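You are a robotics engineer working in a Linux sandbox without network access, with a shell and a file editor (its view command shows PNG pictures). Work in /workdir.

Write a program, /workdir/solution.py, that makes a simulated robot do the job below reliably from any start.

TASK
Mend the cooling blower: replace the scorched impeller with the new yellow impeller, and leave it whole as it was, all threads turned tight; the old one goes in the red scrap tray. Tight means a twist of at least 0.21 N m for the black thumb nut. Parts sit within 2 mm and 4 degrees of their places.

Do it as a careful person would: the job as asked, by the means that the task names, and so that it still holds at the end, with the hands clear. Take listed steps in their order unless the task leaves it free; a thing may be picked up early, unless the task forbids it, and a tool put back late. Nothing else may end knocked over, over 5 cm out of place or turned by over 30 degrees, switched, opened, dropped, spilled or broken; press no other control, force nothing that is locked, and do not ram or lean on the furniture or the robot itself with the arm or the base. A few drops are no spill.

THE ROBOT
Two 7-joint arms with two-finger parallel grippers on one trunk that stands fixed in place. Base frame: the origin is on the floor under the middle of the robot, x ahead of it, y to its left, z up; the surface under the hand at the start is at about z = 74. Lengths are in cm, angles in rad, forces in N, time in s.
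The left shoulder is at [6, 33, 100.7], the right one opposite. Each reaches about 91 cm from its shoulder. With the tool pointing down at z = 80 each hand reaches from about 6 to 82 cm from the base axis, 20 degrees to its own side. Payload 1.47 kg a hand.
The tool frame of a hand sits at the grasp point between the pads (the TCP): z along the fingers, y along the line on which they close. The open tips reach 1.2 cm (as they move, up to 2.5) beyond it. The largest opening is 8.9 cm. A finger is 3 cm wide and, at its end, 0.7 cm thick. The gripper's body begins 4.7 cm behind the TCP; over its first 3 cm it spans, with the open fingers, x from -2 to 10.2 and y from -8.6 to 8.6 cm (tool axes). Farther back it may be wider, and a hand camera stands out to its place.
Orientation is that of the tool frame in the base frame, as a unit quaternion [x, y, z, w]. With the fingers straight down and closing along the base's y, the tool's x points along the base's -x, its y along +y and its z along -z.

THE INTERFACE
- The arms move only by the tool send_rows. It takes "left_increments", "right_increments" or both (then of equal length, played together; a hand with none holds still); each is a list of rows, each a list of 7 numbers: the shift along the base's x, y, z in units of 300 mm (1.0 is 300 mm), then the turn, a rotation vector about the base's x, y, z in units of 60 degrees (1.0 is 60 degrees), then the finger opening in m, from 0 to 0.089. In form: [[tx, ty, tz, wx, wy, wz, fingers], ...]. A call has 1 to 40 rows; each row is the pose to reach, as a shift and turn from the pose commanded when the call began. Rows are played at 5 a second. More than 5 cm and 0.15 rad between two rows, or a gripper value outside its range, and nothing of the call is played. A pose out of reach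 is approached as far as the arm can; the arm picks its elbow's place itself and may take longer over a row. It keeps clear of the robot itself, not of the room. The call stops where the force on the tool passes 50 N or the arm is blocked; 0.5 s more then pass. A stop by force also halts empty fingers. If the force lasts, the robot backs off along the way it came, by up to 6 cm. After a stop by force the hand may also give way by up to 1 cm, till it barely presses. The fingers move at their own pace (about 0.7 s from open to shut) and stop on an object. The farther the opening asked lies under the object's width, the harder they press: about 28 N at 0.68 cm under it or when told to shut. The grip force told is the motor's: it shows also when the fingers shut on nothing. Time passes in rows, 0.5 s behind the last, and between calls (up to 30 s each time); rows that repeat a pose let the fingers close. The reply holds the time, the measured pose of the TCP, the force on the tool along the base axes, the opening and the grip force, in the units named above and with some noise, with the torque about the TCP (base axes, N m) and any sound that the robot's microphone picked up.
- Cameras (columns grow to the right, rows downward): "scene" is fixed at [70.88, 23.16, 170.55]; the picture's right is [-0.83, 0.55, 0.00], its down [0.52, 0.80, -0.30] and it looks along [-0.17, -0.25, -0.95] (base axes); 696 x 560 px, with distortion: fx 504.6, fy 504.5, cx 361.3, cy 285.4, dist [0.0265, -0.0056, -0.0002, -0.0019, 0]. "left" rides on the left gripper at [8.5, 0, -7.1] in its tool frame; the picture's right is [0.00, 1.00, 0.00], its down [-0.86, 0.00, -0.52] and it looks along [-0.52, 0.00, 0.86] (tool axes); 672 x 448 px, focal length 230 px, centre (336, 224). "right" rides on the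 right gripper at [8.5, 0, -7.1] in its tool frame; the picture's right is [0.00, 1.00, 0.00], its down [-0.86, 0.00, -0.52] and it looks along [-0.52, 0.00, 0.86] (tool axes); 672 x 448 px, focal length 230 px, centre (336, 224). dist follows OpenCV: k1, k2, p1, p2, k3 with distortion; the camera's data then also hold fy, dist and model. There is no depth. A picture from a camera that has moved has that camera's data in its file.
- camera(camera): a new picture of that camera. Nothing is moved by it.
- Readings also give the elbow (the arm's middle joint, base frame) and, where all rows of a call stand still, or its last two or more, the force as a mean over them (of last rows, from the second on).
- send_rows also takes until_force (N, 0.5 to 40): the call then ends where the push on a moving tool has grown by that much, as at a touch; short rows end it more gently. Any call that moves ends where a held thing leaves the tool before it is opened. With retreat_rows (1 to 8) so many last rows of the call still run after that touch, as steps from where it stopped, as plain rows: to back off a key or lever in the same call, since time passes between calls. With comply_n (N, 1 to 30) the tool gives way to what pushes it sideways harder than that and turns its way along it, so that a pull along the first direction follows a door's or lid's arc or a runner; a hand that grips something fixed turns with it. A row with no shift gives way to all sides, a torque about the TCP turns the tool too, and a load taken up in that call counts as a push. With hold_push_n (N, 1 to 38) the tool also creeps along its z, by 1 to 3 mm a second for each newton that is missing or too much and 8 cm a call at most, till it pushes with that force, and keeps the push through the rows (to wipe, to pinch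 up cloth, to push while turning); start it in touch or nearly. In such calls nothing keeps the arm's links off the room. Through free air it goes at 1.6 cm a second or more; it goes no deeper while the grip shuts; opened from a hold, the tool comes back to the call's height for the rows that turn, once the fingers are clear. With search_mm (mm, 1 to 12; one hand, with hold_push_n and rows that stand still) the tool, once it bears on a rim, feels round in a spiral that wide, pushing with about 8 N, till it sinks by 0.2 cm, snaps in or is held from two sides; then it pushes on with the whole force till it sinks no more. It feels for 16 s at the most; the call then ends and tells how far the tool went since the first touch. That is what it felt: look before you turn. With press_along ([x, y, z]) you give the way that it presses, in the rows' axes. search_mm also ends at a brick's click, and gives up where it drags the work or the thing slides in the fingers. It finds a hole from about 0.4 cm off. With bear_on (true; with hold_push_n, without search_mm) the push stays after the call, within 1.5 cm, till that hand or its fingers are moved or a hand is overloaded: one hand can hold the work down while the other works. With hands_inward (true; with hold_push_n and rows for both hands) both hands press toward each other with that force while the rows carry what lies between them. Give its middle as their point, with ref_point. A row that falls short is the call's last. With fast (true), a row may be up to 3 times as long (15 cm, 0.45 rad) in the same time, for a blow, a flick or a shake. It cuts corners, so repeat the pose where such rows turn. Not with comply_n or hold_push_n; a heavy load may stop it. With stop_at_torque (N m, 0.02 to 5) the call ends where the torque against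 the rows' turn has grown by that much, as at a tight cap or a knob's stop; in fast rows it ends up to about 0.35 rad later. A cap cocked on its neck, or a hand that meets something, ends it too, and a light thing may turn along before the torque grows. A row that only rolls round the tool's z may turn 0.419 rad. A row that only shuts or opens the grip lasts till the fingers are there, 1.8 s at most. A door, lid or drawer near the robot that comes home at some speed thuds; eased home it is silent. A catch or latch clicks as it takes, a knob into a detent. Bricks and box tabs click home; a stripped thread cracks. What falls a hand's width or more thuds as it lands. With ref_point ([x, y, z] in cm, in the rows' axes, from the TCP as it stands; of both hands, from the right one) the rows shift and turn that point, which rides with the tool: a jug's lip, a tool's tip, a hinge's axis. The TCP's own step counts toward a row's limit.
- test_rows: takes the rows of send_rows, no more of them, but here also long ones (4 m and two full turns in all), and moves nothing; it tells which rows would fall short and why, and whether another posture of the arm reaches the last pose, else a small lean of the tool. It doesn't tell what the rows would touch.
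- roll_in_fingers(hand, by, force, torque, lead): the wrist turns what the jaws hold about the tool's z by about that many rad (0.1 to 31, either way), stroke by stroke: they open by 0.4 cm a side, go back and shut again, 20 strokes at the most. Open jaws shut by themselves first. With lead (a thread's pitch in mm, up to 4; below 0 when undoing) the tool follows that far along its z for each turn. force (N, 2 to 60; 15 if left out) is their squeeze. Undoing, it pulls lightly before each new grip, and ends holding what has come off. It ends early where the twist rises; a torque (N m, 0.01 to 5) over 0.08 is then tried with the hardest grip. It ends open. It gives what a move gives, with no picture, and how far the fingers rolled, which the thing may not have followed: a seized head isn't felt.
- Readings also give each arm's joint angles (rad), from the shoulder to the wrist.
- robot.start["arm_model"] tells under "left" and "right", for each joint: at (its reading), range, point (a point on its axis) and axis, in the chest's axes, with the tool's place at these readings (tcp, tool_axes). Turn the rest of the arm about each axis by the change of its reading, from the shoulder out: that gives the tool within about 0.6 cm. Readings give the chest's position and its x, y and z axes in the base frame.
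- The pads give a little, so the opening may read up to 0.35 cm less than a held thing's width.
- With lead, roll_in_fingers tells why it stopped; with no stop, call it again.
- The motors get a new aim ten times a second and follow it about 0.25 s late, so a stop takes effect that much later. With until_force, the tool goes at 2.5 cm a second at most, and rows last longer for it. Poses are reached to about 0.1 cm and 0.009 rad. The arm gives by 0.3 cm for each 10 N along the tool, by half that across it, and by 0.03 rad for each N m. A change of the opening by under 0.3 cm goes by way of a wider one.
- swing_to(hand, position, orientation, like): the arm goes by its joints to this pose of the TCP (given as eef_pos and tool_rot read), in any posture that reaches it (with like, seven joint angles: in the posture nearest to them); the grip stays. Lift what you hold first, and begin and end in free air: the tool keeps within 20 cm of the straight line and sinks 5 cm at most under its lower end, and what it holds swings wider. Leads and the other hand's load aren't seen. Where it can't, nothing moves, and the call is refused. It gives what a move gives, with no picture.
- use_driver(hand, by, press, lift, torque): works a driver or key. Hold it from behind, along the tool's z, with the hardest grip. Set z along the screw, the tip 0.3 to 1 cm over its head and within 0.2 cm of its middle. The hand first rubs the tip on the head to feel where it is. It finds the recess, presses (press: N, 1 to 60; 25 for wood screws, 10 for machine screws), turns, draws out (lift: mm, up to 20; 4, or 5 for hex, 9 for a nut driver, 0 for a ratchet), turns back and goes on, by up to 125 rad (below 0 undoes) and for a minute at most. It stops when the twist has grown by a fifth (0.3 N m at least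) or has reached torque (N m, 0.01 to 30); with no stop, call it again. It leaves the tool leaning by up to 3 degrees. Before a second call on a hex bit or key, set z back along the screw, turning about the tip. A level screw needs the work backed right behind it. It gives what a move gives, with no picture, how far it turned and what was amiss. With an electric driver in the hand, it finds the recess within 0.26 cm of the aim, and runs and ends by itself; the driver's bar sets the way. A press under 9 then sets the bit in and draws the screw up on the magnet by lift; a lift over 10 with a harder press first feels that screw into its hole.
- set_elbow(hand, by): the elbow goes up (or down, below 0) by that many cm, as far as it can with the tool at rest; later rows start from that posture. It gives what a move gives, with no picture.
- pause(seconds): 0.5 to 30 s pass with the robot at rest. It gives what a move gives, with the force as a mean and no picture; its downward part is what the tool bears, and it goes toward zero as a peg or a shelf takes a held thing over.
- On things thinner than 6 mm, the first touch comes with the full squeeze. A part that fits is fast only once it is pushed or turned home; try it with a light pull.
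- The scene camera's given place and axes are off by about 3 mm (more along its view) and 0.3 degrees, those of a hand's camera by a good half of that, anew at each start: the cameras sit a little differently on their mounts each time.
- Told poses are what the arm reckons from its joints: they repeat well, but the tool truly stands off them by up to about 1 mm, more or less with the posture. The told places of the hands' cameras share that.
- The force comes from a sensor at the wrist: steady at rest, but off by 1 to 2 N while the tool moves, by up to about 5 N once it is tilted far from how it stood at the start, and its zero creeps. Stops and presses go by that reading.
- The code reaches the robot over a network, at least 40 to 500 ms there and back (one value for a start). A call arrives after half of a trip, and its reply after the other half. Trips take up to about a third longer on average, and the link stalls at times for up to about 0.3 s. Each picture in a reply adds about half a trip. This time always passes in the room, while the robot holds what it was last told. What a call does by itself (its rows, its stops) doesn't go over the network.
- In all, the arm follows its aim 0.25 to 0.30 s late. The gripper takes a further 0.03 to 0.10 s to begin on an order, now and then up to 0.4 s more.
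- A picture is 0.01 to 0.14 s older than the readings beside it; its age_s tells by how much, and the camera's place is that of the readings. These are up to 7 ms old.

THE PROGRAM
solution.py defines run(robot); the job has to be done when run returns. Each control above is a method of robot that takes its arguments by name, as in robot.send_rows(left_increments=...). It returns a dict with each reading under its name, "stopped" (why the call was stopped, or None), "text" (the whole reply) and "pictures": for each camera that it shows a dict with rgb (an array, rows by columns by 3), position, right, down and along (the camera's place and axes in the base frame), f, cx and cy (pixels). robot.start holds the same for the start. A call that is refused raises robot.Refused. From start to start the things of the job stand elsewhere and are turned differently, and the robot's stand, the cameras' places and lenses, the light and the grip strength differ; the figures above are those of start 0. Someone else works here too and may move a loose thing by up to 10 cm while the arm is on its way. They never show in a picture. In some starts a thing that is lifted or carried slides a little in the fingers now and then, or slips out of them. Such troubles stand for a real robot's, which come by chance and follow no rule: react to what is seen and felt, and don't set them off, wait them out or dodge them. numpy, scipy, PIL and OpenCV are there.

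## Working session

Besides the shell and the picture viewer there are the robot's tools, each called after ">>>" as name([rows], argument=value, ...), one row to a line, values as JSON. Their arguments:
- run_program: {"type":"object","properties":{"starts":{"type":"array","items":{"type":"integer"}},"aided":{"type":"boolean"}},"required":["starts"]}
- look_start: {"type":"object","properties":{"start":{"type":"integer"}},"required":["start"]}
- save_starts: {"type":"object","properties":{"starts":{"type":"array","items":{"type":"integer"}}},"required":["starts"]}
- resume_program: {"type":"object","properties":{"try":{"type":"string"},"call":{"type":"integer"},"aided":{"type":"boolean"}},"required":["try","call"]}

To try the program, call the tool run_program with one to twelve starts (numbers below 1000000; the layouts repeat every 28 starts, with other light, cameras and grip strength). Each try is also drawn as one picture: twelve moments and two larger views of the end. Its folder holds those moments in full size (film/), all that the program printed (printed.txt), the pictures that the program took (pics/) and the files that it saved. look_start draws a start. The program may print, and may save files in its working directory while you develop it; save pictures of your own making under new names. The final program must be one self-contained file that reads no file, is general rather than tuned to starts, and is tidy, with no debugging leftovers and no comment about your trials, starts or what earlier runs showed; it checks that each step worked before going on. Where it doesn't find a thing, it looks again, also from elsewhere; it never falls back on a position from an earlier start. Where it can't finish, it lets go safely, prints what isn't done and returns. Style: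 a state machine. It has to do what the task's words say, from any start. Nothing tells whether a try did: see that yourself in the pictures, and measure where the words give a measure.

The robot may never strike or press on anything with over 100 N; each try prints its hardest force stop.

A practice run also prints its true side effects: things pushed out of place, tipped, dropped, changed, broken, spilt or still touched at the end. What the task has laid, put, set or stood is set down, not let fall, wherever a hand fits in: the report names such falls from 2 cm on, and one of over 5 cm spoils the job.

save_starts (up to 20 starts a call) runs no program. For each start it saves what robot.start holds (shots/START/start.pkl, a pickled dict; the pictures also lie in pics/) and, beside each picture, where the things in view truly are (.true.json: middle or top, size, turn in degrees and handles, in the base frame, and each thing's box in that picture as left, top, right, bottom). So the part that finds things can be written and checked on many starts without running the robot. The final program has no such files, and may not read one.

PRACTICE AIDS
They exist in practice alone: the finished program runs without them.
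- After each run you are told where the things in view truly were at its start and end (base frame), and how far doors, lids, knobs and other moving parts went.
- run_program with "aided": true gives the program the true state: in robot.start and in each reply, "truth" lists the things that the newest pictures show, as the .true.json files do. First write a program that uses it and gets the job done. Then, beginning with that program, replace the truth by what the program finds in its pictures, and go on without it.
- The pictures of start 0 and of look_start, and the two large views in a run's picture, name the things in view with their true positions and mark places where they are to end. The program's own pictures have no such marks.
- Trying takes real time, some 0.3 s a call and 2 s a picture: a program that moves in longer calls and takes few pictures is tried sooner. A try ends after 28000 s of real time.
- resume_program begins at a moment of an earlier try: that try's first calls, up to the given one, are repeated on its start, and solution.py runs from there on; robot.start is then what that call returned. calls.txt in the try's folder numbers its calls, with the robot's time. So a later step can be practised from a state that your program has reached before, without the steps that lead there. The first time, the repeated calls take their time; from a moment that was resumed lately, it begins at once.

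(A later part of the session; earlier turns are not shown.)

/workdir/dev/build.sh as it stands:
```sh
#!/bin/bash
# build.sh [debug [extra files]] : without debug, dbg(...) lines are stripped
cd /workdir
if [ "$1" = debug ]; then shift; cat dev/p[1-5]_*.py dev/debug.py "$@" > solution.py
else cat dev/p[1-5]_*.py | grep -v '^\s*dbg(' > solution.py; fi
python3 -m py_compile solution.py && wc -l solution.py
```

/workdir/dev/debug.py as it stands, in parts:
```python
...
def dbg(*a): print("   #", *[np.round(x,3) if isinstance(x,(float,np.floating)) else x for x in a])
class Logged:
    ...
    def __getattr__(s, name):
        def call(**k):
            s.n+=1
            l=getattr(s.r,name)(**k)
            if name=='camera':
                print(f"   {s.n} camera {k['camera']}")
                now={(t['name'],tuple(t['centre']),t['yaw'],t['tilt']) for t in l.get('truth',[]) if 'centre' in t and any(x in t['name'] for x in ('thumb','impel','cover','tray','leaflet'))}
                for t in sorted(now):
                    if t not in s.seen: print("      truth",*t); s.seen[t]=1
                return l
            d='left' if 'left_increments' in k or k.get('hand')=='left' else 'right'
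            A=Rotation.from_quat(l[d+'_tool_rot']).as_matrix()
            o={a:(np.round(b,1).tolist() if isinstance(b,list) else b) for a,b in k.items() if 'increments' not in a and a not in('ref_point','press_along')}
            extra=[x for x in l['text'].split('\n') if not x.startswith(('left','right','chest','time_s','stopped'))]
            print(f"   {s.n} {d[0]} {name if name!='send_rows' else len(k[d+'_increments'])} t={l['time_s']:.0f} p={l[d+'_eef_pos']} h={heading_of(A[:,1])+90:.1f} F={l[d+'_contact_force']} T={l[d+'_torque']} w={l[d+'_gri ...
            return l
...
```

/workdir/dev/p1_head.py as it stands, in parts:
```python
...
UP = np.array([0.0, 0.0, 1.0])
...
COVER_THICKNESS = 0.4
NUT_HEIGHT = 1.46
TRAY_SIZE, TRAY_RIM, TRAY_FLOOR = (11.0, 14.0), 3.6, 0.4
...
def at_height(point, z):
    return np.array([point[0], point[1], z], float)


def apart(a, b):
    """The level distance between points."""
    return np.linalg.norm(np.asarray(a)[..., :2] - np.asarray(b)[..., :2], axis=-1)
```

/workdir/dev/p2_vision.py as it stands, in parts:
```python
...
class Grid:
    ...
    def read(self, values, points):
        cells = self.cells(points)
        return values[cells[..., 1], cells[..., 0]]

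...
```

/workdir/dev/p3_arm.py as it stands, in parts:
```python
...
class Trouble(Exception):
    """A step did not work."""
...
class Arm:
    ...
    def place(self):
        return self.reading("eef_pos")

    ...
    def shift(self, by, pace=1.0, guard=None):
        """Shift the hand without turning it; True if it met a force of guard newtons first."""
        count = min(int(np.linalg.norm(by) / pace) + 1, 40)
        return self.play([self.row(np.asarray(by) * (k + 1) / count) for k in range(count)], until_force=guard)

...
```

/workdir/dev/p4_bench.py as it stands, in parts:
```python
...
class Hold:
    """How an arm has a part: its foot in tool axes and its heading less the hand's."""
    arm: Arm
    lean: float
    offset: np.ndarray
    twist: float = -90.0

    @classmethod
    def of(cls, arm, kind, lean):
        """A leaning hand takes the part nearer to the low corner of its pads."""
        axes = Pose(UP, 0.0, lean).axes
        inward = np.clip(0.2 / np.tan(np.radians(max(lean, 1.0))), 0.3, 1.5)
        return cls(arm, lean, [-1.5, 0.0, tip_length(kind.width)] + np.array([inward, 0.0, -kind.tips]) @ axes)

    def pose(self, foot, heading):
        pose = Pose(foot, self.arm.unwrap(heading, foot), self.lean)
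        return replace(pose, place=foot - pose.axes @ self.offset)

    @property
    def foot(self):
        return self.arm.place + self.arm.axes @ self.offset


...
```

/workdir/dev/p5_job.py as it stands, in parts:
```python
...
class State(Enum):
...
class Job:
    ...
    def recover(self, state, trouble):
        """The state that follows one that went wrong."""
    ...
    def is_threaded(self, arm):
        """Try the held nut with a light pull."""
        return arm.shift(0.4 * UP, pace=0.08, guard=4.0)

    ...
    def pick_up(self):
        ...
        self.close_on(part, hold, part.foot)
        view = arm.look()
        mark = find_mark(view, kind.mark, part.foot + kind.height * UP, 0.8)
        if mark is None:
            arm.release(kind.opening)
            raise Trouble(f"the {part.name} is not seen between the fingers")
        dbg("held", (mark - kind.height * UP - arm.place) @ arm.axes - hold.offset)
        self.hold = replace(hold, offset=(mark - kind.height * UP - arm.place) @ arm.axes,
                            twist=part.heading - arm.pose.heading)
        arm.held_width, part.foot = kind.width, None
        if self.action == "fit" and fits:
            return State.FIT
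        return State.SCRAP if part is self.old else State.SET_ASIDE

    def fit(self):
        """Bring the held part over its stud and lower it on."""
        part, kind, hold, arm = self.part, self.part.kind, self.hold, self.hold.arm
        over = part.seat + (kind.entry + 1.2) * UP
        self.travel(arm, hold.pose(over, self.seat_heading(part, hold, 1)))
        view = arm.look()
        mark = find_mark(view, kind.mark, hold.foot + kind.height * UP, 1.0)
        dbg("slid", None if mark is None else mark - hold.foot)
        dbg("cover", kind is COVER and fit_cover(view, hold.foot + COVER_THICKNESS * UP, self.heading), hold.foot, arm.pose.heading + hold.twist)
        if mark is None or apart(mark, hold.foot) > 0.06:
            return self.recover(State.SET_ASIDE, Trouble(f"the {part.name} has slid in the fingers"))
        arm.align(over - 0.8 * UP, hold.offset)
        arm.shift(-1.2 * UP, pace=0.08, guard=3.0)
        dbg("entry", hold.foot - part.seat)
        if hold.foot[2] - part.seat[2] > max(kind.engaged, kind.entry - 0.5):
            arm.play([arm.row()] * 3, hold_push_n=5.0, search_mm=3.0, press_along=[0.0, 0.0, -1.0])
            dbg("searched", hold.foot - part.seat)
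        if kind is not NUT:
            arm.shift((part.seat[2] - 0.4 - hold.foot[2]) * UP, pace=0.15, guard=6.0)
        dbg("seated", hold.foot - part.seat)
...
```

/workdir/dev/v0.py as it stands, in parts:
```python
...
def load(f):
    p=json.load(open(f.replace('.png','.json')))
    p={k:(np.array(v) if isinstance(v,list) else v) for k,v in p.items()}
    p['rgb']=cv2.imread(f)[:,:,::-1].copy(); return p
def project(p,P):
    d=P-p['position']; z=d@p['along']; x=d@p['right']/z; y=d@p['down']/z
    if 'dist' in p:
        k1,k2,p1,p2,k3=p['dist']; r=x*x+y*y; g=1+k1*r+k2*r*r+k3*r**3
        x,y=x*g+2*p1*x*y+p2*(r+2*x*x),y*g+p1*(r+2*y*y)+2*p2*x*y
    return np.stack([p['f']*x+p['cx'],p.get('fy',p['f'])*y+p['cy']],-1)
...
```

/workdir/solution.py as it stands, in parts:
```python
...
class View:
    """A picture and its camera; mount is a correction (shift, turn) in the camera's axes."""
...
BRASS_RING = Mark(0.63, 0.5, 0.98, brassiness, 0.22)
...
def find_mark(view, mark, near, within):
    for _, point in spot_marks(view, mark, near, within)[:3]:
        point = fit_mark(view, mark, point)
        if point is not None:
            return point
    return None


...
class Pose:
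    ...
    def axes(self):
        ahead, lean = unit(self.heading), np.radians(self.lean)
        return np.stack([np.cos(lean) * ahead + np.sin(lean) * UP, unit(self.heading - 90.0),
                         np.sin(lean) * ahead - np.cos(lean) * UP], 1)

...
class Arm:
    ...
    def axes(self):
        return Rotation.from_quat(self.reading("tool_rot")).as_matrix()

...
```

```bash
cd /workdir; grep -vE '^   [0-9]+ ' runs/008_start5/printed.txt | cut -c1-250 | head -120
```

```text
      truth black thumb nut (54.7, -13.0, 82.5) 180.0 0
      truth black thumb nut (61.5, -13.0, 82.9) 180.0 0
      truth black thumb nut (68.3, -13.0, 82.5) 180.0 0
      truth blower cover (61.5, -13.1, 82.9) 180.0 0
      truth leaflet (60.1, -41.7, 87.3) -176.0 0
      truth red scrap tray (43.8, -11.5, 75.8) 180.0 0
      truth scorched impeller (61.5, -13.0, 80.6) 180.0 0
      truth yellow impeller (58.4, -1.0, 75.6) -9.0 0
   # measure [ 54.65  -12.992  83.383] [ 68.347 -12.977  83.386] [-0.168 -0.039  0.039  0.001 -0.004 -0.001] -0.063 [ 61.498 -12.984  74.06 ] 0.059 [ 0.961 -0.234  0.293 -0.121 -2.131 -1.403  0.081  0.997 -0.385  0.622  0.301 -0.037 -0.838 -0.036 -0.
remove the near cover nut
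   # ring-seat [-0.007  0.022  1.46 ]
remove the far cover nut
      truth black thumb nut (50.3, 0.6, 74.7) -117.0 0
   # ring-seat [-0.179 -0.032  1.46 ]
remove the cover
      truth black thumb nut (74.4, -21.8, 74.7) -144.0 0
remove the shaft nut
      truth blower cover (50.4, -26.6, 75.5) 180.0 0
   # ring-seat [-0.054  0.002  1.46 ]
remove the scorched impeller
      truth black thumb nut (64.7, -24.2, 74.7) 175.0 0
      truth scorched impeller (61.5, -13.0, 80.6) -180.0 0
      truth scorched impeller (36.0, -15.9, 98.1) -167.0 0
fit the yellow impeller
      truth scorched impeller (43.8, -11.5, 76.0) -163.0 0
   # pick right 0.0 31.414 True [58.409 -0.943 77.332] 0.016 [58.36  -0.956 77.26 ] 0.0
   # held [-0.019  0.006 -0.015]
      truth yellow impeller (61.5, -13.0, 86.1) -21.0 0
   # slid [-0.004  0.057  3.2  ]
   # cover False [ 61.523 -13.02   84.63 ] -12.096
   # entry [ 0.024 -0.016  3.63 ]
   # seated [-0.006 -0.016  0.02 ]
      truth yellow impeller (61.5, -13.0, 80.6) -21.0 0
   # fitted [ 0.001 -0.016  3.2  ]
fit the shaft nut
   # pick right 0.0 -31.546 True [ 64.739 -24.236  75.67 ] 0.014 [ 64.657 -24.17   75.52 ] 0.0
      truth black thumb nut (64.7, -24.2, 74.8) 174.0 2
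   # held [-0.135  0.005 -0.03 ]
      truth black thumb nut (61.4, -12.8, 85.4) -29.0 2
   # slid [-0.108  0.055  1.46 ]
   # cover False [ 61.453 -12.88   84.72 ] 156.514
  SET_ASIDE: the shaft nut has slid in the fingers
      truth black thumb nut (66.4, -1.8, 74.7) -119.0 0
   # pick right 0.0 27.282 True [66.413 -1.816 75.654] 0.003 [66.332 -1.862 75.52 ] 0.0
      truth black thumb nut (66.4, -1.9, 74.8) -119.0 3
   # held [-0.088 -0.036  0.   ]
  FIT: it slipped out of the fingers
      truth black thumb nut (66.3, -1.3, 74.7) -124.0 0
   # pick right 0.0 27.758 True [66.302 -1.236 75.616] 0.001 [66.243 -1.268 75.52 ] 0.0
      truth black thumb nut (66.3, -1.3, 74.8) -124.0 2
   # held [-0.147 -0.046 -0.   ]
      truth black thumb nut (61.4, -12.9, 85.3) -27.0 2
   # slid [-0.025  0.026  1.46 ]
   # cover False [ 61.45  -13.067  84.61 ] 96.694
   # entry [ 0.031 -0.115  0.66 ]
   # seated [ 0.031 -0.115  0.66 ]
   # started [0.06  0.086 0.59 ]
   # started [0.067 0.024 0.499]
      truth black thumb nut (61.5, -13.0, 82.9) -58.0 0
   # tight [-0.043 -0.024  1.46 ]
fit the cover
   # pick right 0.0 89.835 True [ 50.355 -26.52   77.013] 0.011 [ 50.343 -26.484  77.06 ] -0.165
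      truth blower cover (50.3, -26.6, 75.5) 180.0 0
   # held [ 0.033 -0.068  0.068]
      truth blower cover (61.5, -13.1, 85.6) 180.0 0
   # slid [0.037 0.014 3.   ]
   # cover (array([ 61.43 , -12.955,  84.6  ]), np.float64(-0.438511109145544)) [ 61.422 -13.035  84.2  ] -0.165
   # entry [ 0.023 -0.     1.21 ]
   # searched [ 0.002 -0.042 -0.02 ]
   # seated [ 0.022 -0.022 -0.02 ]
      truth blower cover (61.6, -13.0, 82.9) 180.0 0
   # fitted [0.026 0.05  3.   ]
fit the far cover nut
      truth leaflet (113.5, -43.4, 87.3) 180.0 0
   # pick right 0.0 9.327 True [ 74.441 -21.744  75.646] 0.007 [ 74.358 -21.767  75.52 ] 0.0
   # held [-0.083 -0.017 -0.03 ]
      truth black thumb nut (68.3, -12.9, 85.0) -24.0 0
   # slid [-0.099  0.083  1.46 ]
   # cover False [ 68.36  -13.022  84.371] 113.097
  SET_ASIDE: the far cover nut has slid in the fingers
      truth black thumb nut (68.0, -1.7, 74.7) -120.0 0
   # pick right 0.0 26.727 True [68.068 -1.714 75.655] 0.003 [67.985 -1.756 75.52 ] 0.0
      truth black thumb nut (68.0, -1.7, 74.8) -120.0 2
   # held [-0.16  0.02  0.06]
      truth black thumb nut (68.3, -13.0, 84.9) -24.0 2
   # slid [-0.072  0.051  1.46 ]
   # cover False [ 68.363 -13.101  84.23 ] 95.543
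  SET_ASIDE: the far cover nut has slid in the fingers
      truth black thumb nut (68.1, -1.7, 74.7) -120.0 0
   # pick right 0.0 26.778 True [68.102 -1.602 75.687] 0.025 [67.988 -1.633 75.52 ] 0.0
      truth black thumb nut (68.1, -1.7, 74.8) -120.0 1
   # held [-0.117 -0.052  0.009]
      truth black thumb nut (68.4, -12.9, 85.0) -24.0 1
   # slid [-0.062  0.111  1.46 ]
   # cover False [ 68.405 -13.017  84.32 ] 95.948
  SET_ASIDE: the far cover nut has slid in the fingers
  SET_ASIDE: it slipped out of the fingers
      truth black thumb nut (66.2, -7.5, 75.5) 16.0 180
  PICK_UP: the far cover nut is not to be seen
  PICK_UP: the far cover nut is not to be seen
  PICK_UP: the far cover nut is not to be seen
  PICK_UP: the far cover nut is not to be seen
Not done: fit the far cover nut, fit the near cover nut
```

```bash
cd /workdir && grep -vE '^   [0-9]+ ' runs/008_start11/printed.txt | grep -v truth | cut -c1-250 | head -70
```

```text
   # measure [ 49.672 -13.049  83.773] [ 63.297 -13.053  83.771] [ 0.041 -0.13   0.39   0.001  0.001  0.001] -0.403 [ 56.484 -13.051  74.11 ] -0.014 [ 0.023  0.214 -0.119  0.075  0.212 -0.083 -0.079 -0.144  0.086 -0.016 -0.114  0.045  0.2    0.382  0
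remove the near cover nut
   # ring-seat [ 0.001 -0.016  1.46 ]
remove the far cover nut
   # ring-seat [-0.037 -0.013  1.46 ]
remove the cover
remove the shaft nut
   # ring-seat [-0.013 -0.005  1.46 ]
remove the scorched impeller
fit the yellow impeller
   # pick right 0.0 35.262 True [51.801 -0.631 77.319] 0.009 [51.802 -0.642 77.31 ] 0.0
   # held [ 0.033 -0.045 -0.036]
   # slid [ 0.007 -0.053  3.2  ]
   # cover False [ 56.501 -12.996  84.73 ] -14.209
   # entry [-0.032  0.024  3.54 ]
   # seated [0.017 0.065 0.   ]
   # fitted [-0.008 -0.002  3.2  ]
fit the shaft nut
   # pick right 0.0 30.228 True [59.59  -1.774 75.625] 0.004 [59.555 -1.79  75.57 ] 0.0
   # held [-0.065  0.009 -0.01 ]
   # slid [-0.072  0.078  1.46 ]
   # cover False [ 56.451 -13.105  84.68 ] 96.388
  SET_ASIDE: the shaft nut has slid in the fingers
   # pick right 0.0 27.802 True [65.367 -1.71  75.617] 0.007 [65.341 -1.732 75.57 ] 0.0
   # held [-0.038 -0.02  -0.08 ]
   # slid [-0.039  0.049  1.46 ]
   # cover False [ 56.502 -13.     84.74 ] 98.847
  SET_ASIDE: the shaft nut has slid in the fingers
   # pick right 0.0 27.713 True [65.392 -1.812 75.629] 0.005 [65.357 -1.836 75.57 ] 0.0
   # held [-0.074  0.015 -0.08 ]
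   # slid [-0.121  0.112  1.46 ]
   # cover False [ 56.466 -13.013  84.73 ] 98.889
  SET_ASIDE: the shaft nut has slid in the fingers
  PICK_UP: the shaft nut is no longer where it was seen
   # pick right 12.0 23.849 False [74.817 -2.588 75.61 ] 0.005 [74.801 -2.6   75.57 ] 0.0
   # held [-0.013  0.019  0.031]
   # pick right 0.0 27.798 True [65.261 -1.776 75.615] 0.012 [65.239 -1.801 75.57 ] 0.0
   # held [ 0.012 -0.015 -0.06 ]
   # slid [-0.078  0.013  1.46 ]
   # cover False [ 56.481 -13.07   84.82 ] 98.503
  SET_ASIDE: the shaft nut has slid in the fingers
   # pick right 0.0 27.764 True [65.327 -1.777 75.641] 0.004 [65.285 -1.803 75.57 ] 0.0
   # held [-0.013 -0.023 -0.03 ]
   # slid [-0.119  0.051  1.46 ]
   # cover False [ 56.547 -13.048  84.71 ] 98.889
  SET_ASIDE: the shaft nut has slid in the fingers
   # pick right 0.0 27.718 True [65.429 -1.782 75.666] 0.001 [65.369 -1.813 75.57 ] 0.0
   # held [-0.003 -0.001 -0.02 ]
   # slid [-0.102  0.061  1.46 ]
   # cover False [ 56.483 -12.993  84.78 ] 98.643
  SET_ASIDE: the shaft nut has slid in the fingers
   # pick right 0.0 27.712 True [65.375 -1.822 75.656] 0.005 [65.325 -1.855 75.57 ] 0.0
   # held [-0.085  0.001 -0.031]
   # slid [-0.122  0.078  1.46 ]
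   # cover False [ 56.414 -13.013  84.691] 99.121
  SET_ASIDE: the shaft nut has slid in the fingers
Not done: fit the shaft nut, fit the cover, fit the far cover nut, fit the near cover nut
```

```bash
cd /workdir && grep -n -B7 -A3 'slipped' runs/008_start5/printed.txt | cut -c1-330; ls runs/008_start5/pics | grep png | tr '\n' ' ' | head -c 1500
```

```text
357-   313 r 1 t=532 p=[66.34, -1.9, 80.79] h=27.4 F=[0.0, -0.1, -0.6] T=[0.02, 0.01, 0.01] w=3.95 g=0.1 j3=0.1   
358-   314 r 14 t=535 p=[66.34, -1.89, 76.85] h=27.4 F=[0.3, -0.3, -0.5] T=[0.05, 0.05, 0.01] w=3.95 g=0.1 j3=0.1 {'until_force': 4.0}  
359-   315 r 1 t=536 p=[66.33, -1.9, 76.81] h=27.4 F=[0.2, -0.2, -0.6] T=[0.03, 0.04, 0.0] w=2.77 g=28.0 j3=0.1   
360-   316 camera right
361-      truth black thumb nut (66.4, -1.9, 74.8) -119.0 3
362-   # held [-0.088 -0.036  0.   ]
363-   317 r 8 t=538 p=[66.32, -1.93, 85.69] h=27.4 F=[0.1, -1.3, -2.0] T=[0.2, 0.03, 0.0] w=0.0 g=22.6 j3=0.1  STOP stopped in row 8 (right hand): the held thing left the tool; the commanded pose is now the measured one 
364:  FIT: it slipped out of the fingers
365-   318 r 2 t=539 p=[66.28, -1.87, 88.18] h=27.4 F=[0.1, -0.3, -0.7] T=[0.05, 0.03, 0.0] w=0.0 g=22.8 j3=0.1   
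366-   319 r 3 t=541 p=[60.12, -5.1, 88.43] h=27.3 F=[0.0, -0.3, -0.2] T=[0.05, -0.01, 0.01] w=0.0 g=22.7 j3=0.1   
367-   320 camera right
--
567-   475 camera right
568-      truth black thumb nut (68.4, -12.9, 85.0) -24.0 1
569-   # slid [-0.062  0.111  1.46 ]
570-   # cover False [ 68.405 -13.017  84.32 ] 95.948
571-  SET_ASIDE: the far cover nut has slid in the fingers
572-   476 r 1 t=785 p=[68.32, -12.89, 87.87] h=122.8 F=[-0.1, -0.2, -1.1] T=[0.03, -0.02, 0.0] w=2.77 g=28.1 j3=0.4   
573-   477 r 14 t=789 p=[68.11, -1.79, 88.15] h=26.6 F=[-0.2, 0.0, -0.9] T=[0.0, -0.04, 0.01] w=0.0 g=21.8 j3=0.1  STOP stopped in row 14 (right hand): the held thing left the tool; the commanded pose is now the measured one EXTRA ['heard: thud']
574:  SET_ASIDE: it slipped out of the fingers
575-   478 r 3 t=790 p=[61.88, -4.84, 88.37] h=26.6 F=[-0.3, 0.0, -0.8] T=[0.01, -0.07, 0.01] w=8.89 g=0.1 j3=0.1   
576-   479 camera right
577-      truth black thumb nut (66.2, -7.5, 75.5) 16.0 180
000_left.png 000_right.png 000_scene.png 008_scene.png 010_right.png 013_right.png 015_right.png 018_right.png 020_right.png 029_right.png 031_right.png 032_scene.png 036_right.png 116_right.png 118_right.png 119_scene.png 122_right.png 189_right.png 192_right.png 193_scene.png 210_right.png 212_right.png 213_scene.png 216_right.png 283_right.png 287_right.png 288_scene.png 297_right.png 306_right.png 309_right.png 313_right.png 317_right.png 327_right.png 330_right.png 333_right.png 337_right.png 342_right.png 351_right.png 354_right.png 358_right.png 363_right.png 366_right.png 371_right.png 375_right.png 443_right.png 447_right.png 450_right.png 453_right.png 457_right.png 467_right.png 470_right.png 474_right.png 478_right.png 482_right.png 491_right.png 494_right.png 498_right.png 502_right.png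 511_right.png 514_right.png 520_right.png 525_right.png 529_right.png 531_right.png 533_right.png 534_scene.png 536_right.png 538_right.png 540_right.png 541_scene.png 543_right.png 545_right.png 547_right.png 548_scene.png 550_right.png 552_right.png 554_right.png 555_scene.png 557_right.png 559_right.png 561_right.png 562_scene.png 564_right.png 566_right.png 568_right.png 569_scene.png 571_right.png 573_right.png 575_right.png 576_scene.png 578_right.png 580_right.png 582_right.png 583_scene.png 585_right.png 587_right.png 589_right.png 590_scene.png 592_right.png 594_right.png 596_right.png 597_scene.png 599_right.png 601_right.png 603_right.png 604_scene.png 606_right.png 608
```

```bash
cd /workdir && awk '/# seated \[ 0.031/,/# tight/' runs/008_start5/printed.txt | cut -c1-215 | sed 's/stopped in row//; s/(right hand)//; s/j3=[^ ]* //'
```

```text
   # seated [ 0.031 -0.115  0.66 ]
   339 r 27 t=570 p=[61.49, -13.04, 85.6] h=-85.4 F=[-3.1, -4.6, 4.9] T=[0.04, 0.11, 0.04] w=2.77 g=28.0 {'hold_push_n': 3.0}  
   # started [0.06  0.086 0.59 ]
   340 r 6 t=572 p=[61.49, -13.04, 85.6] h=-85.4 F=[0.2, -3.3, -1.6] T=[0.05, -0.02, 0.02] w=2.77 g=27.6 {'until_force': 4.0}  
   341 r 11 t=574 p=[61.49, -13.04, 85.6] h=-85.2 F=[1.3, -2.3, -0.6] T=[0.01, -0.01, -0.03] w=2.77 g=27.4 {'until_force': 3.0} STOP  5 : the force on the tool changed by as much as
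   342 r 1 t=575 p=[61.4, -12.85, 85.6] h=-85.2 F=[0.1, -0.2, -0.4] T=[0.03, 0.01, 0.0] w=4.03 g=0.0   
   343 r 9 t=577 p=[61.39, -12.81, 85.64] h=125.0 F=[0.0, 0.0, -0.5] T=[0.02, -0.01, -0.01] w=4.03 g=0.0   
   344 r 1 t=579 p=[61.43, -12.89, 85.6] h=124.7 F=[1.6, -1.7, -0.7] T=[-0.01, 0.1, 0.03] w=2.81 g=14.4   
   345 r 27 t=585 p=[61.5, -13.09, 85.51] h=-85.4 F=[-2.4, -5.9, 4.8] T=[-0.03, 0.09, 0.04] w=2.81 g=14.2 {'hold_push_n': 3.0}  
   # started [0.067 0.024 0.499]
   346 r 6 t=587 p=[61.5, -13.08, 85.51] h=-85.5 F=[1.6, -2.4, -0.8] T=[0.04, 0.04, 0.03] w=2.81 g=14.4 {'until_force': 4.0} STOP  6 : the force on the tool changed by as much as wa
   347 r 1 t=588 p=[61.47, -12.79, 85.53] h=-85.1 F=[0.2, -0.4, -0.7] T=[0.07, 0.03, 0.0] w=3.95 g=0.1   
   348 r 9 t=590 p=[61.48, -12.83, 85.55] h=125.4 F=[-0.1, -0.4, -0.6] T=[0.07, 0.0, 0.0] w=3.95 g=0.0   
   349 r 1 t=591 p=[61.41, -12.96, 85.74] h=125.0 F=[0.2, -0.2, -0.7] T=[0.03, 0.03, 0.0] w=3.95 g=0.0   
   350 r 1 t=592 p=[61.43, -12.93, 85.73] h=125.0 F=[0.6, 0.0, -0.7] T=[0.04, 0.03, 0.01] w=2.77 g=8.1   
   351 r 9 t=595 p=[61.49, -13.05, 85.62] h=-85.1 F=[0.6, -1.6, -0.8] T=[0.01, 0.01, -0.02] w=2.77 g=8.0 {'stop_at_torque': 0.12}  
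   352 r 1 t=596 p=[61.44, -12.97, 85.62] h=-85.1 F=[0.1, -0.2, -0.8] T=[0.03, 0.01, 0.0] w=4.03 g=0.0   
   353 r 9 t=598 p=[61.39, -12.98, 85.61] h=125.2 F=[0.1, -0.3, -0.7] T=[0.04, 0.01, -0.01] w=4.03 g=0.1   
   354 r 1 t=599 p=[61.42, -12.92, 85.63] h=125.2 F=[1.0, 0.7, -0.8] T=[0.05, 0.02, 0.0] w=2.77 g=7.6   
   355 r 9 t=602 p=[61.5, -13.06, 85.59] h=-85.1 F=[1.8, -2.0, -0.8] T=[0.02, -0.07, -0.03] w=2.77 g=7.8 {'stop_at_torque': 0.12}  
   356 r 1 t=603 p=[61.43, -12.92, 85.59] h=-85.1 F=[-0.1, -0.1, -0.6] T=[0.01, 0.0, 0.0] w=3.99 g=0.1   
   357 r 9 t=606 p=[61.4, -12.93, 85.55] h=125.2 F=[0.0, -0.6, -1.1] T=[0.1, 0.02, 0.0] w=3.99 g=0.0   
   358 r 1 t=607 p=[61.45, -12.94, 85.55] h=124.7 F=[1.2, 0.1, -0.8] T=[0.03, 0.01, 0.0] w=2.81 g=8.1   
   359 r 9 t=609 p=[61.49, -13.02, 85.47] h=-85.4 F=[0.9, -1.5, -0.7] T=[0.01, -0.02, 0.0] w=2.81 g=8.8 {'stop_at_torque': 0.12}  
   360 r 1 t=610 p=[61.44, -12.93, 85.46] h=-84.9 F=[-0.1, 0.0, -0.8] T=[0.0, 0.0, 0.0] w=3.99 g=0.1   
   361 r 9 t=612 p=[61.41, -12.97, 85.47] h=125.3 F=[-0.1, -0.1, -0.9] T=[0.01, 0.0, -0.01] w=3.99 g=0.1   
   362 r 1 t=614 p=[61.44, -12.92, 85.46] h=125.1 F=[1.7, 0.7, -0.8] T=[0.04, 0.02, 0.01] w=2.81 g=8.9   
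   363 r 9 t=616 p=[61.48, -13.1, 85.4] h=-85.1 F=[1.5, -1.9, -0.9] T=[-0.03, -0.07, -0.01] w=2.81 g=8.7 {'stop_at_torque': 0.12}  
   364 r 1 t=617 p=[61.4, -12.9, 85.39] h=-85.1 F=[0.0, -0.2, -0.8] T=[0.02, 0.01, 0.0] w=4.03 g=0.0   
   365 r 9 t=620 p=[61.46, -12.91, 85.43] h=125.2 F=[0.5, -0.1, -0.9] T=[0.02, 0.06, 0.0] w=4.03 g=0.2   
   366 r 1 t=621 p=[61.45, -12.93, 85.42] h=124.8 F=[1.4, 1.1, -0.9] T=[0.04, -0.04, 0.0] w=2.77 g=7.2   
   367 r 9 t=623 p=[61.51, -13.05, 85.35] h=-85.2 F=[0.9, -1.4, -0.8] T=[0.0, -0.01, -0.03] w=2.77 g=7.7 {'stop_at_torque': 0.12}  
   368 r 1 t=624 p=[61.43, -12.96, 85.32] h=-85.1 F=[0.1, 0.0, -0.8] T=[0.0, 0.01, -0.01] w=3.99 g=0.1   
   369 r 9 t=627 p=[61.45, -12.92, 85.32] h=125.1 F=[-0.2, 0.0, -0.9] T=[0.0, -0.02, 0.0] w=3.99 g=0.0   
   370 r 1 t=628 p=[61.45, -12.93, 85.36] h=125.1 F=[-0.1, -0.2, -0.8] T=[0.01, 0.02, -0.01] w=2.81 g=9.0   
   371 r 9 t=631 p=[61.5, -13.05, 85.3] h=-85.2 F=[1.4, -1.3, -0.9] T=[-0.01, 0.0, -0.03] w=2.81 g=8.5 {'stop_at_torque': 0.12}  
   372 r 1 t=632 p=[61.44, -12.95, 85.29] h=-85.1 F=[0.0, -0.1, -0.9] T=[0.02, 0.0, 0.0] w=3.99 g=0.1   
   373 r 9 t=634 p=[61.44, -12.96, 85.24] h=125.4 F=[0.0, -0.2, -1.1] T=[0.04, 0.0, -0.02] w=3.99 g=0.1   
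   374 r 1 t=636 p=[61.44, -12.91, 85.24] h=125.3 F=[0.4, 0.0, -1.0] T=[0.03, -0.02, 0.0] w=2.81 g=9.4   
   375 r 9 t=638 p=[61.48, -13.06, 85.19] h=-85.1 F=[1.6, -2.0, -1.1] T=[0.01, 0.01, 0.0] w=2.81 g=9.1 {'stop_at_torque': 0.12}  
   376 r 1 t=639 p=[61.44, -13.0, 85.18] h=-85.1 F=[-0.1, -0.2, -0.8] T=[0.03, -0.01, -0.01] w=3.91 g=0.0   
   377 r 9 t=642 p=[61.45, -12.9, 85.21] h=125.0 F=[-0.1, -0.2, -1.0] T=[0.03, -0.02, 0.0] w=3.95 g=0.1   
   378 r 1 t=643 p=[61.44, -12.89, 85.22] h=125.0 F=[0.2, -0.2, -0.9] T=[0.04, 0.0, 0.01] w=2.77 g=6.7   
   379 r 9 t=645 p=[61.5, -13.09, 85.14] h=-85.5 F=[2.8, -0.9, -1.1] T=[-0.04, 0.08, -0.04] w=2.77 g=7.5 {'stop_at_torque': 0.12}  
   380 r 1 t=646 p=[61.4, -12.93, 85.15] h=-85.1 F=[0.0, -0.1, -1.0] T=[0.01, 0.01, -0.01] w=3.99 g=0.0   
   381 r 9 t=649 p=[61.5, -12.96, 85.18] h=125.6 F=[0.1, -0.2, -0.5] T=[0.02, 0.02, -0.01] w=3.99 g=0.0   
   382 r 1 t=650 p=[61.47, -12.94, 85.15] h=125.5 F=[-0.1, -0.1, -1.0] T=[0.02, -0.04, 0.01] w=2.81 g=8.2   
   383 r 9 t=652 p=[61.45, -13.03, 85.07] h=28.9 F=[0.2, -0.7, -0.9] T=[0.01, -0.04, -0.05] w=2.77 g=9.5 {'stop_at_torque': 0.12} STOP  6 : the torque grew by the amount asked; the c
   384 r 1 t=653 p=[61.45, -13.02, 85.08] h=29.0 F=[-0.1, -0.2, -1.0] T=[0.03, -0.02, 0.0] w=4.03 g=0.1   
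   385 r 5 t=655 p=[61.4, -13.0, 85.09] h=125.0 F=[-0.2, -0.2, -0.7] T=[0.03, -0.02, -0.02] w=4.03 g=0.1   
   386 r 1 t=656 p=[61.46, -12.94, 85.11] h=125.0 F=[2.3, 1.0, -1.1] T=[0.07, -0.05, 0.01] w=2.77 g=27.9   
   387 r 1 t=657 p=[61.46, -12.94, 85.11] h=123.1 F=[2.6, 1.1, -1.0] T=[0.12, -0.23, 0.13] w=2.77 g=27.5   
   388 r 1 t=658 p=[61.46, -12.94, 85.11] h=121.2 F=[2.8, 1.1, -1.0] T=[0.15, -0.23, 0.13] w=2.77 g=28.0   
   389 r 1 t=658 p=[61.46, -12.94, 85.11] h=119.4 F=[2.4, 0.8, -1.1] T=[0.19, -0.24, 0.15] w=2.77 g=27.6   
   390 r 1 t=659 p=[61.46, -12.94, 85.11] h=117.7 F=[2.0, 0.5, -1.0] T=[0.16, -0.2, 0.19] w=2.77 g=27.5   
   391 r 1 t=660 p=[61.47, -12.94, 85.11] h=115.3 F=[4.0, 1.4, -1.0] T=[-0.04, 0.02, 0.23] w=2.74 g=27.6   
   392 r 1 t=661 p=[61.47, -12.94, 85.11] h=113.7 F=[4.0, 1.6, -1.0] T=[0.0, -0.06, 0.28] w=2.74 g=27.4   
   393 r 1 t=662 p=[61.47, -12.94, 85.11] h=111.5 F=[4.5, 1.6, -1.0] T=[-0.01, 0.12, 0.23] w=2.77 g=28.0   
   394 r 1 t=663 p=[61.47, -12.92, 85.11] h=109.8 F=[2.1, 1.8, -1.0] T=[0.16, -0.18, 0.33] w=2.77 g=27.4   
   395 r 1 t=664 p=[61.44, -13.07, 85.13] h=109.2 F=[-0.2, -0.1, -1.0] T=[0.01, -0.03, -0.01] w=3.95 g=0.0   
   396 r 3 t=665 p=[61.4, -13.06, 87.08] h=109.2 F=[-0.1, -0.3, -1.0] T=[0.05, -0.01, -0.01] w=3.95 g=0.1   
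   397 camera right
      truth black thumb nut (61.5, -13.0, 82.9) -58.0 0
   # tight [-0.043 -0.024  1.46 ]
```

```bash
cd /workdir && sed -n 1,3p runs/008_start5/calls.txt; grep -n "" runs/008_start5/calls.txt | sed -n 520,536p | cut -c1-150; cat dev/mont.py; cd runs/008_start5/pics; python3 /workdir/dev/mont.py /tmp/a.png 2 1 - 525_right.png 529_right.png 531_right.png 533_right.png
```

```text
1 1.4 s send_rows
2 6.8 s send_rows
3 8.5 s send_rows
520:520 844.3 s send_rows
521:521 844.4 s camera
522:522 846.6 s send_rows
523:523 846.8 s camera
524:524 849.2 s send_rows
525:525 849.3 s camera
526:526 849.5 s camera
527:527 853.4 s send_rows
528:528 853.5 s camera
529:529 856.4 s send_rows
530:530 856.5 s camera
531:531 858.9 s send_rows
532:532 859.0 s camera
533:533 859.2 s camera
534:534 862.4 s send_rows
535:535 862.5 s camera
536:536 864.7 s send_rows
import sys,cv2,numpy as np,os
# mont.py out cols scale crop(l,t,r,b|-) files...
out,cols,sc,crop=sys.argv[1],int(sys.argv[2]),float(sys.argv[3]),sys.argv[4]
ims=[]
for f in sys.argv[5:]:
    im=cv2.imread(f)
    if crop!='-':
        l,t,r,b=map(int,crop.split(','));im=im[t:b,l:r]
    im=cv2.resize(im,None,fx=sc,fy=sc,interpolation=cv2.INTER_CUBIC if sc>1 else cv2.INTER_AREA)
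    g=float(os.environ.get('G',1))
    if g!=1: im=(255*(im/255.)**g).astype(np.uint8)
    cv2.putText(im,'/'.join(f.split('/')[-3:]).replace('pics/','').replace('runs/',''),(3,12),0,0.4,(0,255,255),1)
    ims.append(im)
h=max(i.shape[0] for i in ims);w=max(i.shape[1] for i in ims)
ims=[cv2.copyMakeBorder(i,0,h-i.shape[0],0,w-i.shape[1],0) for i in ims]
while len(ims)%cols: ims.append(ims[0]*0)
cv2.imwrite(out,np.vstack([np.hstack(ims[i:i+cols]) for i in range(0,len(ims),cols)]))
```

View /tmp/a.png

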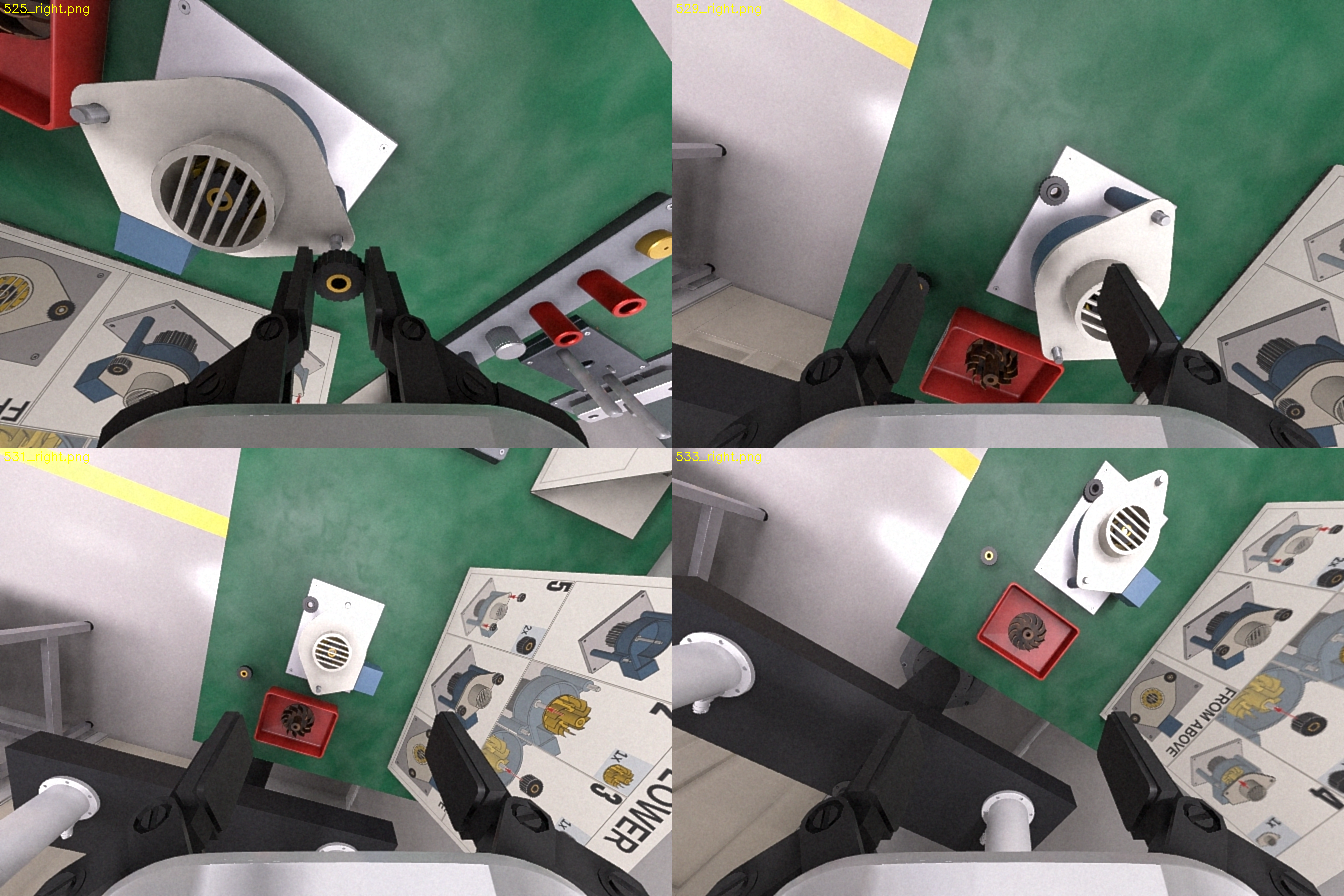

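```bash
cd /workdir && cat dev/v0.py | head -30; cat > /tmp/t1.py <<'E'
import sys,glob,json; sys.path.insert(0,'/workdir'); sys.path.insert(0,'/workdir/dev')
from solution import *
from v0 import load
for f in sorted(glob.glob(sys.argv[1]+'/pics/*_right.png')):
    p=load(f); v=View(p)
    cam=np.array([[0,1,0],[-0.857,0,-0.515],[-0.515,0,0.857]])
    A=v.axes.T@np.linalg.inv(cam.T)   # tool axes in base
    tcp=v.position-A@Arm.CAMERA
    m=find_mark(v,BRASS_RING,tcp+A@[0,0,1.25],0.5)
    if m is not None: print(f[-13:],tcp,v.project(m),(m-tcp)@A)
E
python3 /tmp/t1.py runs/008_start11; grep -B1 'camera right' runs/008_start11/printed.txt | grep 'w=2.7' | cut -c1-90
```

```text
import json,cv2,numpy as np
def load(f):
    p=json.load(open(f.replace('.png','.json')))
    p={k:(np.array(v) if isinstance(v,list) else v) for k,v in p.items()}
    p['rgb']=cv2.imread(f)[:,:,::-1].copy(); return p
def project(p,P):
    d=P-p['position']; z=d@p['along']; x=d@p['right']/z; y=d@p['down']/z
    if 'dist' in p:
        k1,k2,p1,p2,k3=p['dist']; r=x*x+y*y; g=1+k1*r+k2*r*r+k3*r**3
        x,y=x*g+2*p1*x*y+p2*(r+2*x*x),y*g+p1*(r+2*y*y)+2*p2*x*y
    return np.stack([p['f']*x+p['cx'],p.get('fy',p['f'])*y+p['cy']],-1)
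def rect(p,c,half,z,res,grid=0):
    n=int(half/res); s=np.arange(-n,n+1)*res
    X,Y=np.meshgrid(c[0]+s,c[1]-s); uv=project(p,np.stack([X,Y,X*0+z],-1)).astype(np.float32)
    im=cv2.remap(p['rgb'],uv[...,0],uv[...,1],cv2.INTER_CUBIC)[:,:,::-1].copy()
    if grid:
        o=im.copy()
        for g in np.arange(-int(half/grid),int(half/grid)+1):
            k=int(round(n+g*grid/res)); col=(0,0,255) if g%5==0 else (255,0,255)
            cv2.line(o,(k,0),(k,2*n),col,1); cv2.line(o,(0,k),(2*n,k),col,1)
        im=cv2.addWeighted(im,0.65,o,0.35,0)
    return im
338_right.png [59.505 -1.81  76.931] [336.01  286.514] [-0.211  0.001  1.251]
344_right.png [ 56.357 -13.057  87.475] [335.993 286.545] [-0.214  0.001  1.251]
361_right.png [65.285 -1.707 76.861] [335.884 287.209] [-0.258 -0.006  1.25 ]
365_right.png [ 56.465 -12.999  87.468] [335.826 287.169] [-0.258 -0.008  1.251]
382_right.png [65.301 -1.882 76.889] [335.489 286.655] [-0.221 -0.026  1.251]
386_right.png [ 56.392 -12.988  87.438] [335.519 286.602] [-0.217 -0.023  1.251]
411_right.png [74.752 -2.602 77.215] [335.803 286.986] [-0.2   -0.01   1.208]
428_right.png [65.158 -1.81  76.861] [335.656 286.387] [-0.201 -0.017  1.25 ]
432_right.png [ 56.434 -13.128  87.564] [335.652 286.377] [-0.2   -0.018  1.251]
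450_right.png [65.205 -1.884 76.891] [335.055 286.29 ] [-0.196 -0.049  1.251]
454_right.png [ 56.476 -13.043  87.469] [335.099 286.268] [-0.194 -0.044  1.251]
470_right.png [65.282 -1.834 76.921] [335.577 285.383] [-0.13  -0.021  1.25 ]
475_right.png [ 56.447 -13.052  87.533] [335.579 285.347] [-0.128 -0.021  1.251]
491_right.png [65.236 -1.892 76.908] [335.569 286.398] [-0.201 -0.021  1.25 ]
495_right.png [ 56.311 -12.987  87.456] [335.581 286.375] [-0.201 -0.022  1.251]
   379 r 1 t=706 p=[65.22, -1.81, 76.8] h=27.9 F=[0.5, -0.5, 0.7] T=[0.05, 0.06, 0.0] w=2.
   383 r 1 t=714 p=[56.5, -13.07, 87.51] h=126.4 F=[0.4, -0.5, 0.4] T=[0.08, 0.05, 0.0] w=
   420 r 1 t=778 p=[65.35, -1.81, 76.84] h=27.8 F=[0.7, -0.6, 0.7] T=[0.07, 0.1, 0.0] w=2.
   424 r 1 t=786 p=[56.47, -12.99, 87.51] h=126.4 F=[0.7, -0.5, 0.6] T=[0.08, 0.1, 0.01] w
   440 r 1 t=813 p=[65.32, -1.86, 76.83] h=27.5 F=[0.7, -0.7, 0.6] T=[0.08, 0.09, 0.0] w=2
   444 r 1 t=821 p=[56.36, -12.95, 87.41] h=126.7 F=[0.8, -0.8, 0.3] T=[0.13, 0.11, 0.0] w
```

```bash
cd /workdir && python3 - <<'E'
def sub(f,a,b):
    s=open(f).read(); assert s.count(a)==1,(f,a,s.count(a)); open(f,'w').write(s.replace(a,b))
J='dev/p5_job.py'
sub('dev/p1_head.py','NUT_HEIGHT = 1.46','NUT_HEIGHT = 1.5')
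sub('dev/p4_bench.py','''    twist: float = -90.0
''','''    twist: float = -90.0
    seen: np.ndarray = None     # its mark, in the axes of the hand's camera
''')
sub(J,'''                            twist=part.heading - arm.pose.heading)''','''                            twist=part.heading - arm.pose.heading, seen=view.axes @ (mark - view.position))''')
sub(J,'''        mark = find_mark(view, kind.mark, hold.foot + kind.height * UP, 1.0)
        dbg("slid", None if mark is None else mark - hold.foot)''','''        expected = view.position + hold.seen @ view.axes
        mark = find_mark(view, kind.mark, expected, 1.0)
        dbg("slid", None if mark is None else (mark - expected) @ arm.axes, expected - hold.foot)''')
sub(J,'''        if mark is None or apart(mark, hold.foot) > 0.06:
            return self.recover(State.SET_ASIDE, Trouble(f"the {part.name} has slid in the fingers"))
''','''        if mark is None or apart(mark, expected) > 0.08:
            return self.recover(State.SET_ASIDE, Trouble(f"the {part.name} has slid in the fingers"))
        self.hold = hold = replace(hold, offset=(at_height(mark, hold.foot[2]) - arm.place) @ arm.axes)
''')
sub(J,'''        return arm.shift(0.4 * UP, pace=0.08, guard=4.0)''','''        height = arm.place[2]
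        arm.shift(0.6 * UP, pace=0.08, guard=4.0)
        return arm.place[2] < height + 0.15''')
sub('dev/debug.py','''            if name=='camera':
                print(f"   {s.n} camera {k['camera']}")
''','''            import pickle
            with open('log.pkl','ab') as f: pickle.dump((name,k,{a:(b if a!='pictures' else {c:{u:v for u,v in p.items() if u!='rgb'} for c,p in b.items()}) for a,b in l.items()}),f)
            if name=='camera':
                print(f"   {s.n} camera {k['camera']}")
''')
E
cat > dev/sub.py <<'E'
def sub(f,a,b):
    f={'H':'p1_head','V':'p2_vision','A':'p3_arm','B':'p4_bench','J':'p5_job','D':'debug'}.get(f,f)
    f=f if '/' in f else '/workdir/dev/'+f+'.py'
    s=open(f).read(); assert s.count(a)==1,(f,a,s.count(a)); open(f,'w').write(s.replace(a,b))
E
cat >> dev/debug.py <<'E'
    print(" "*4200)
E
dev/build.sh debug
```

```text
1230 solution.py
```

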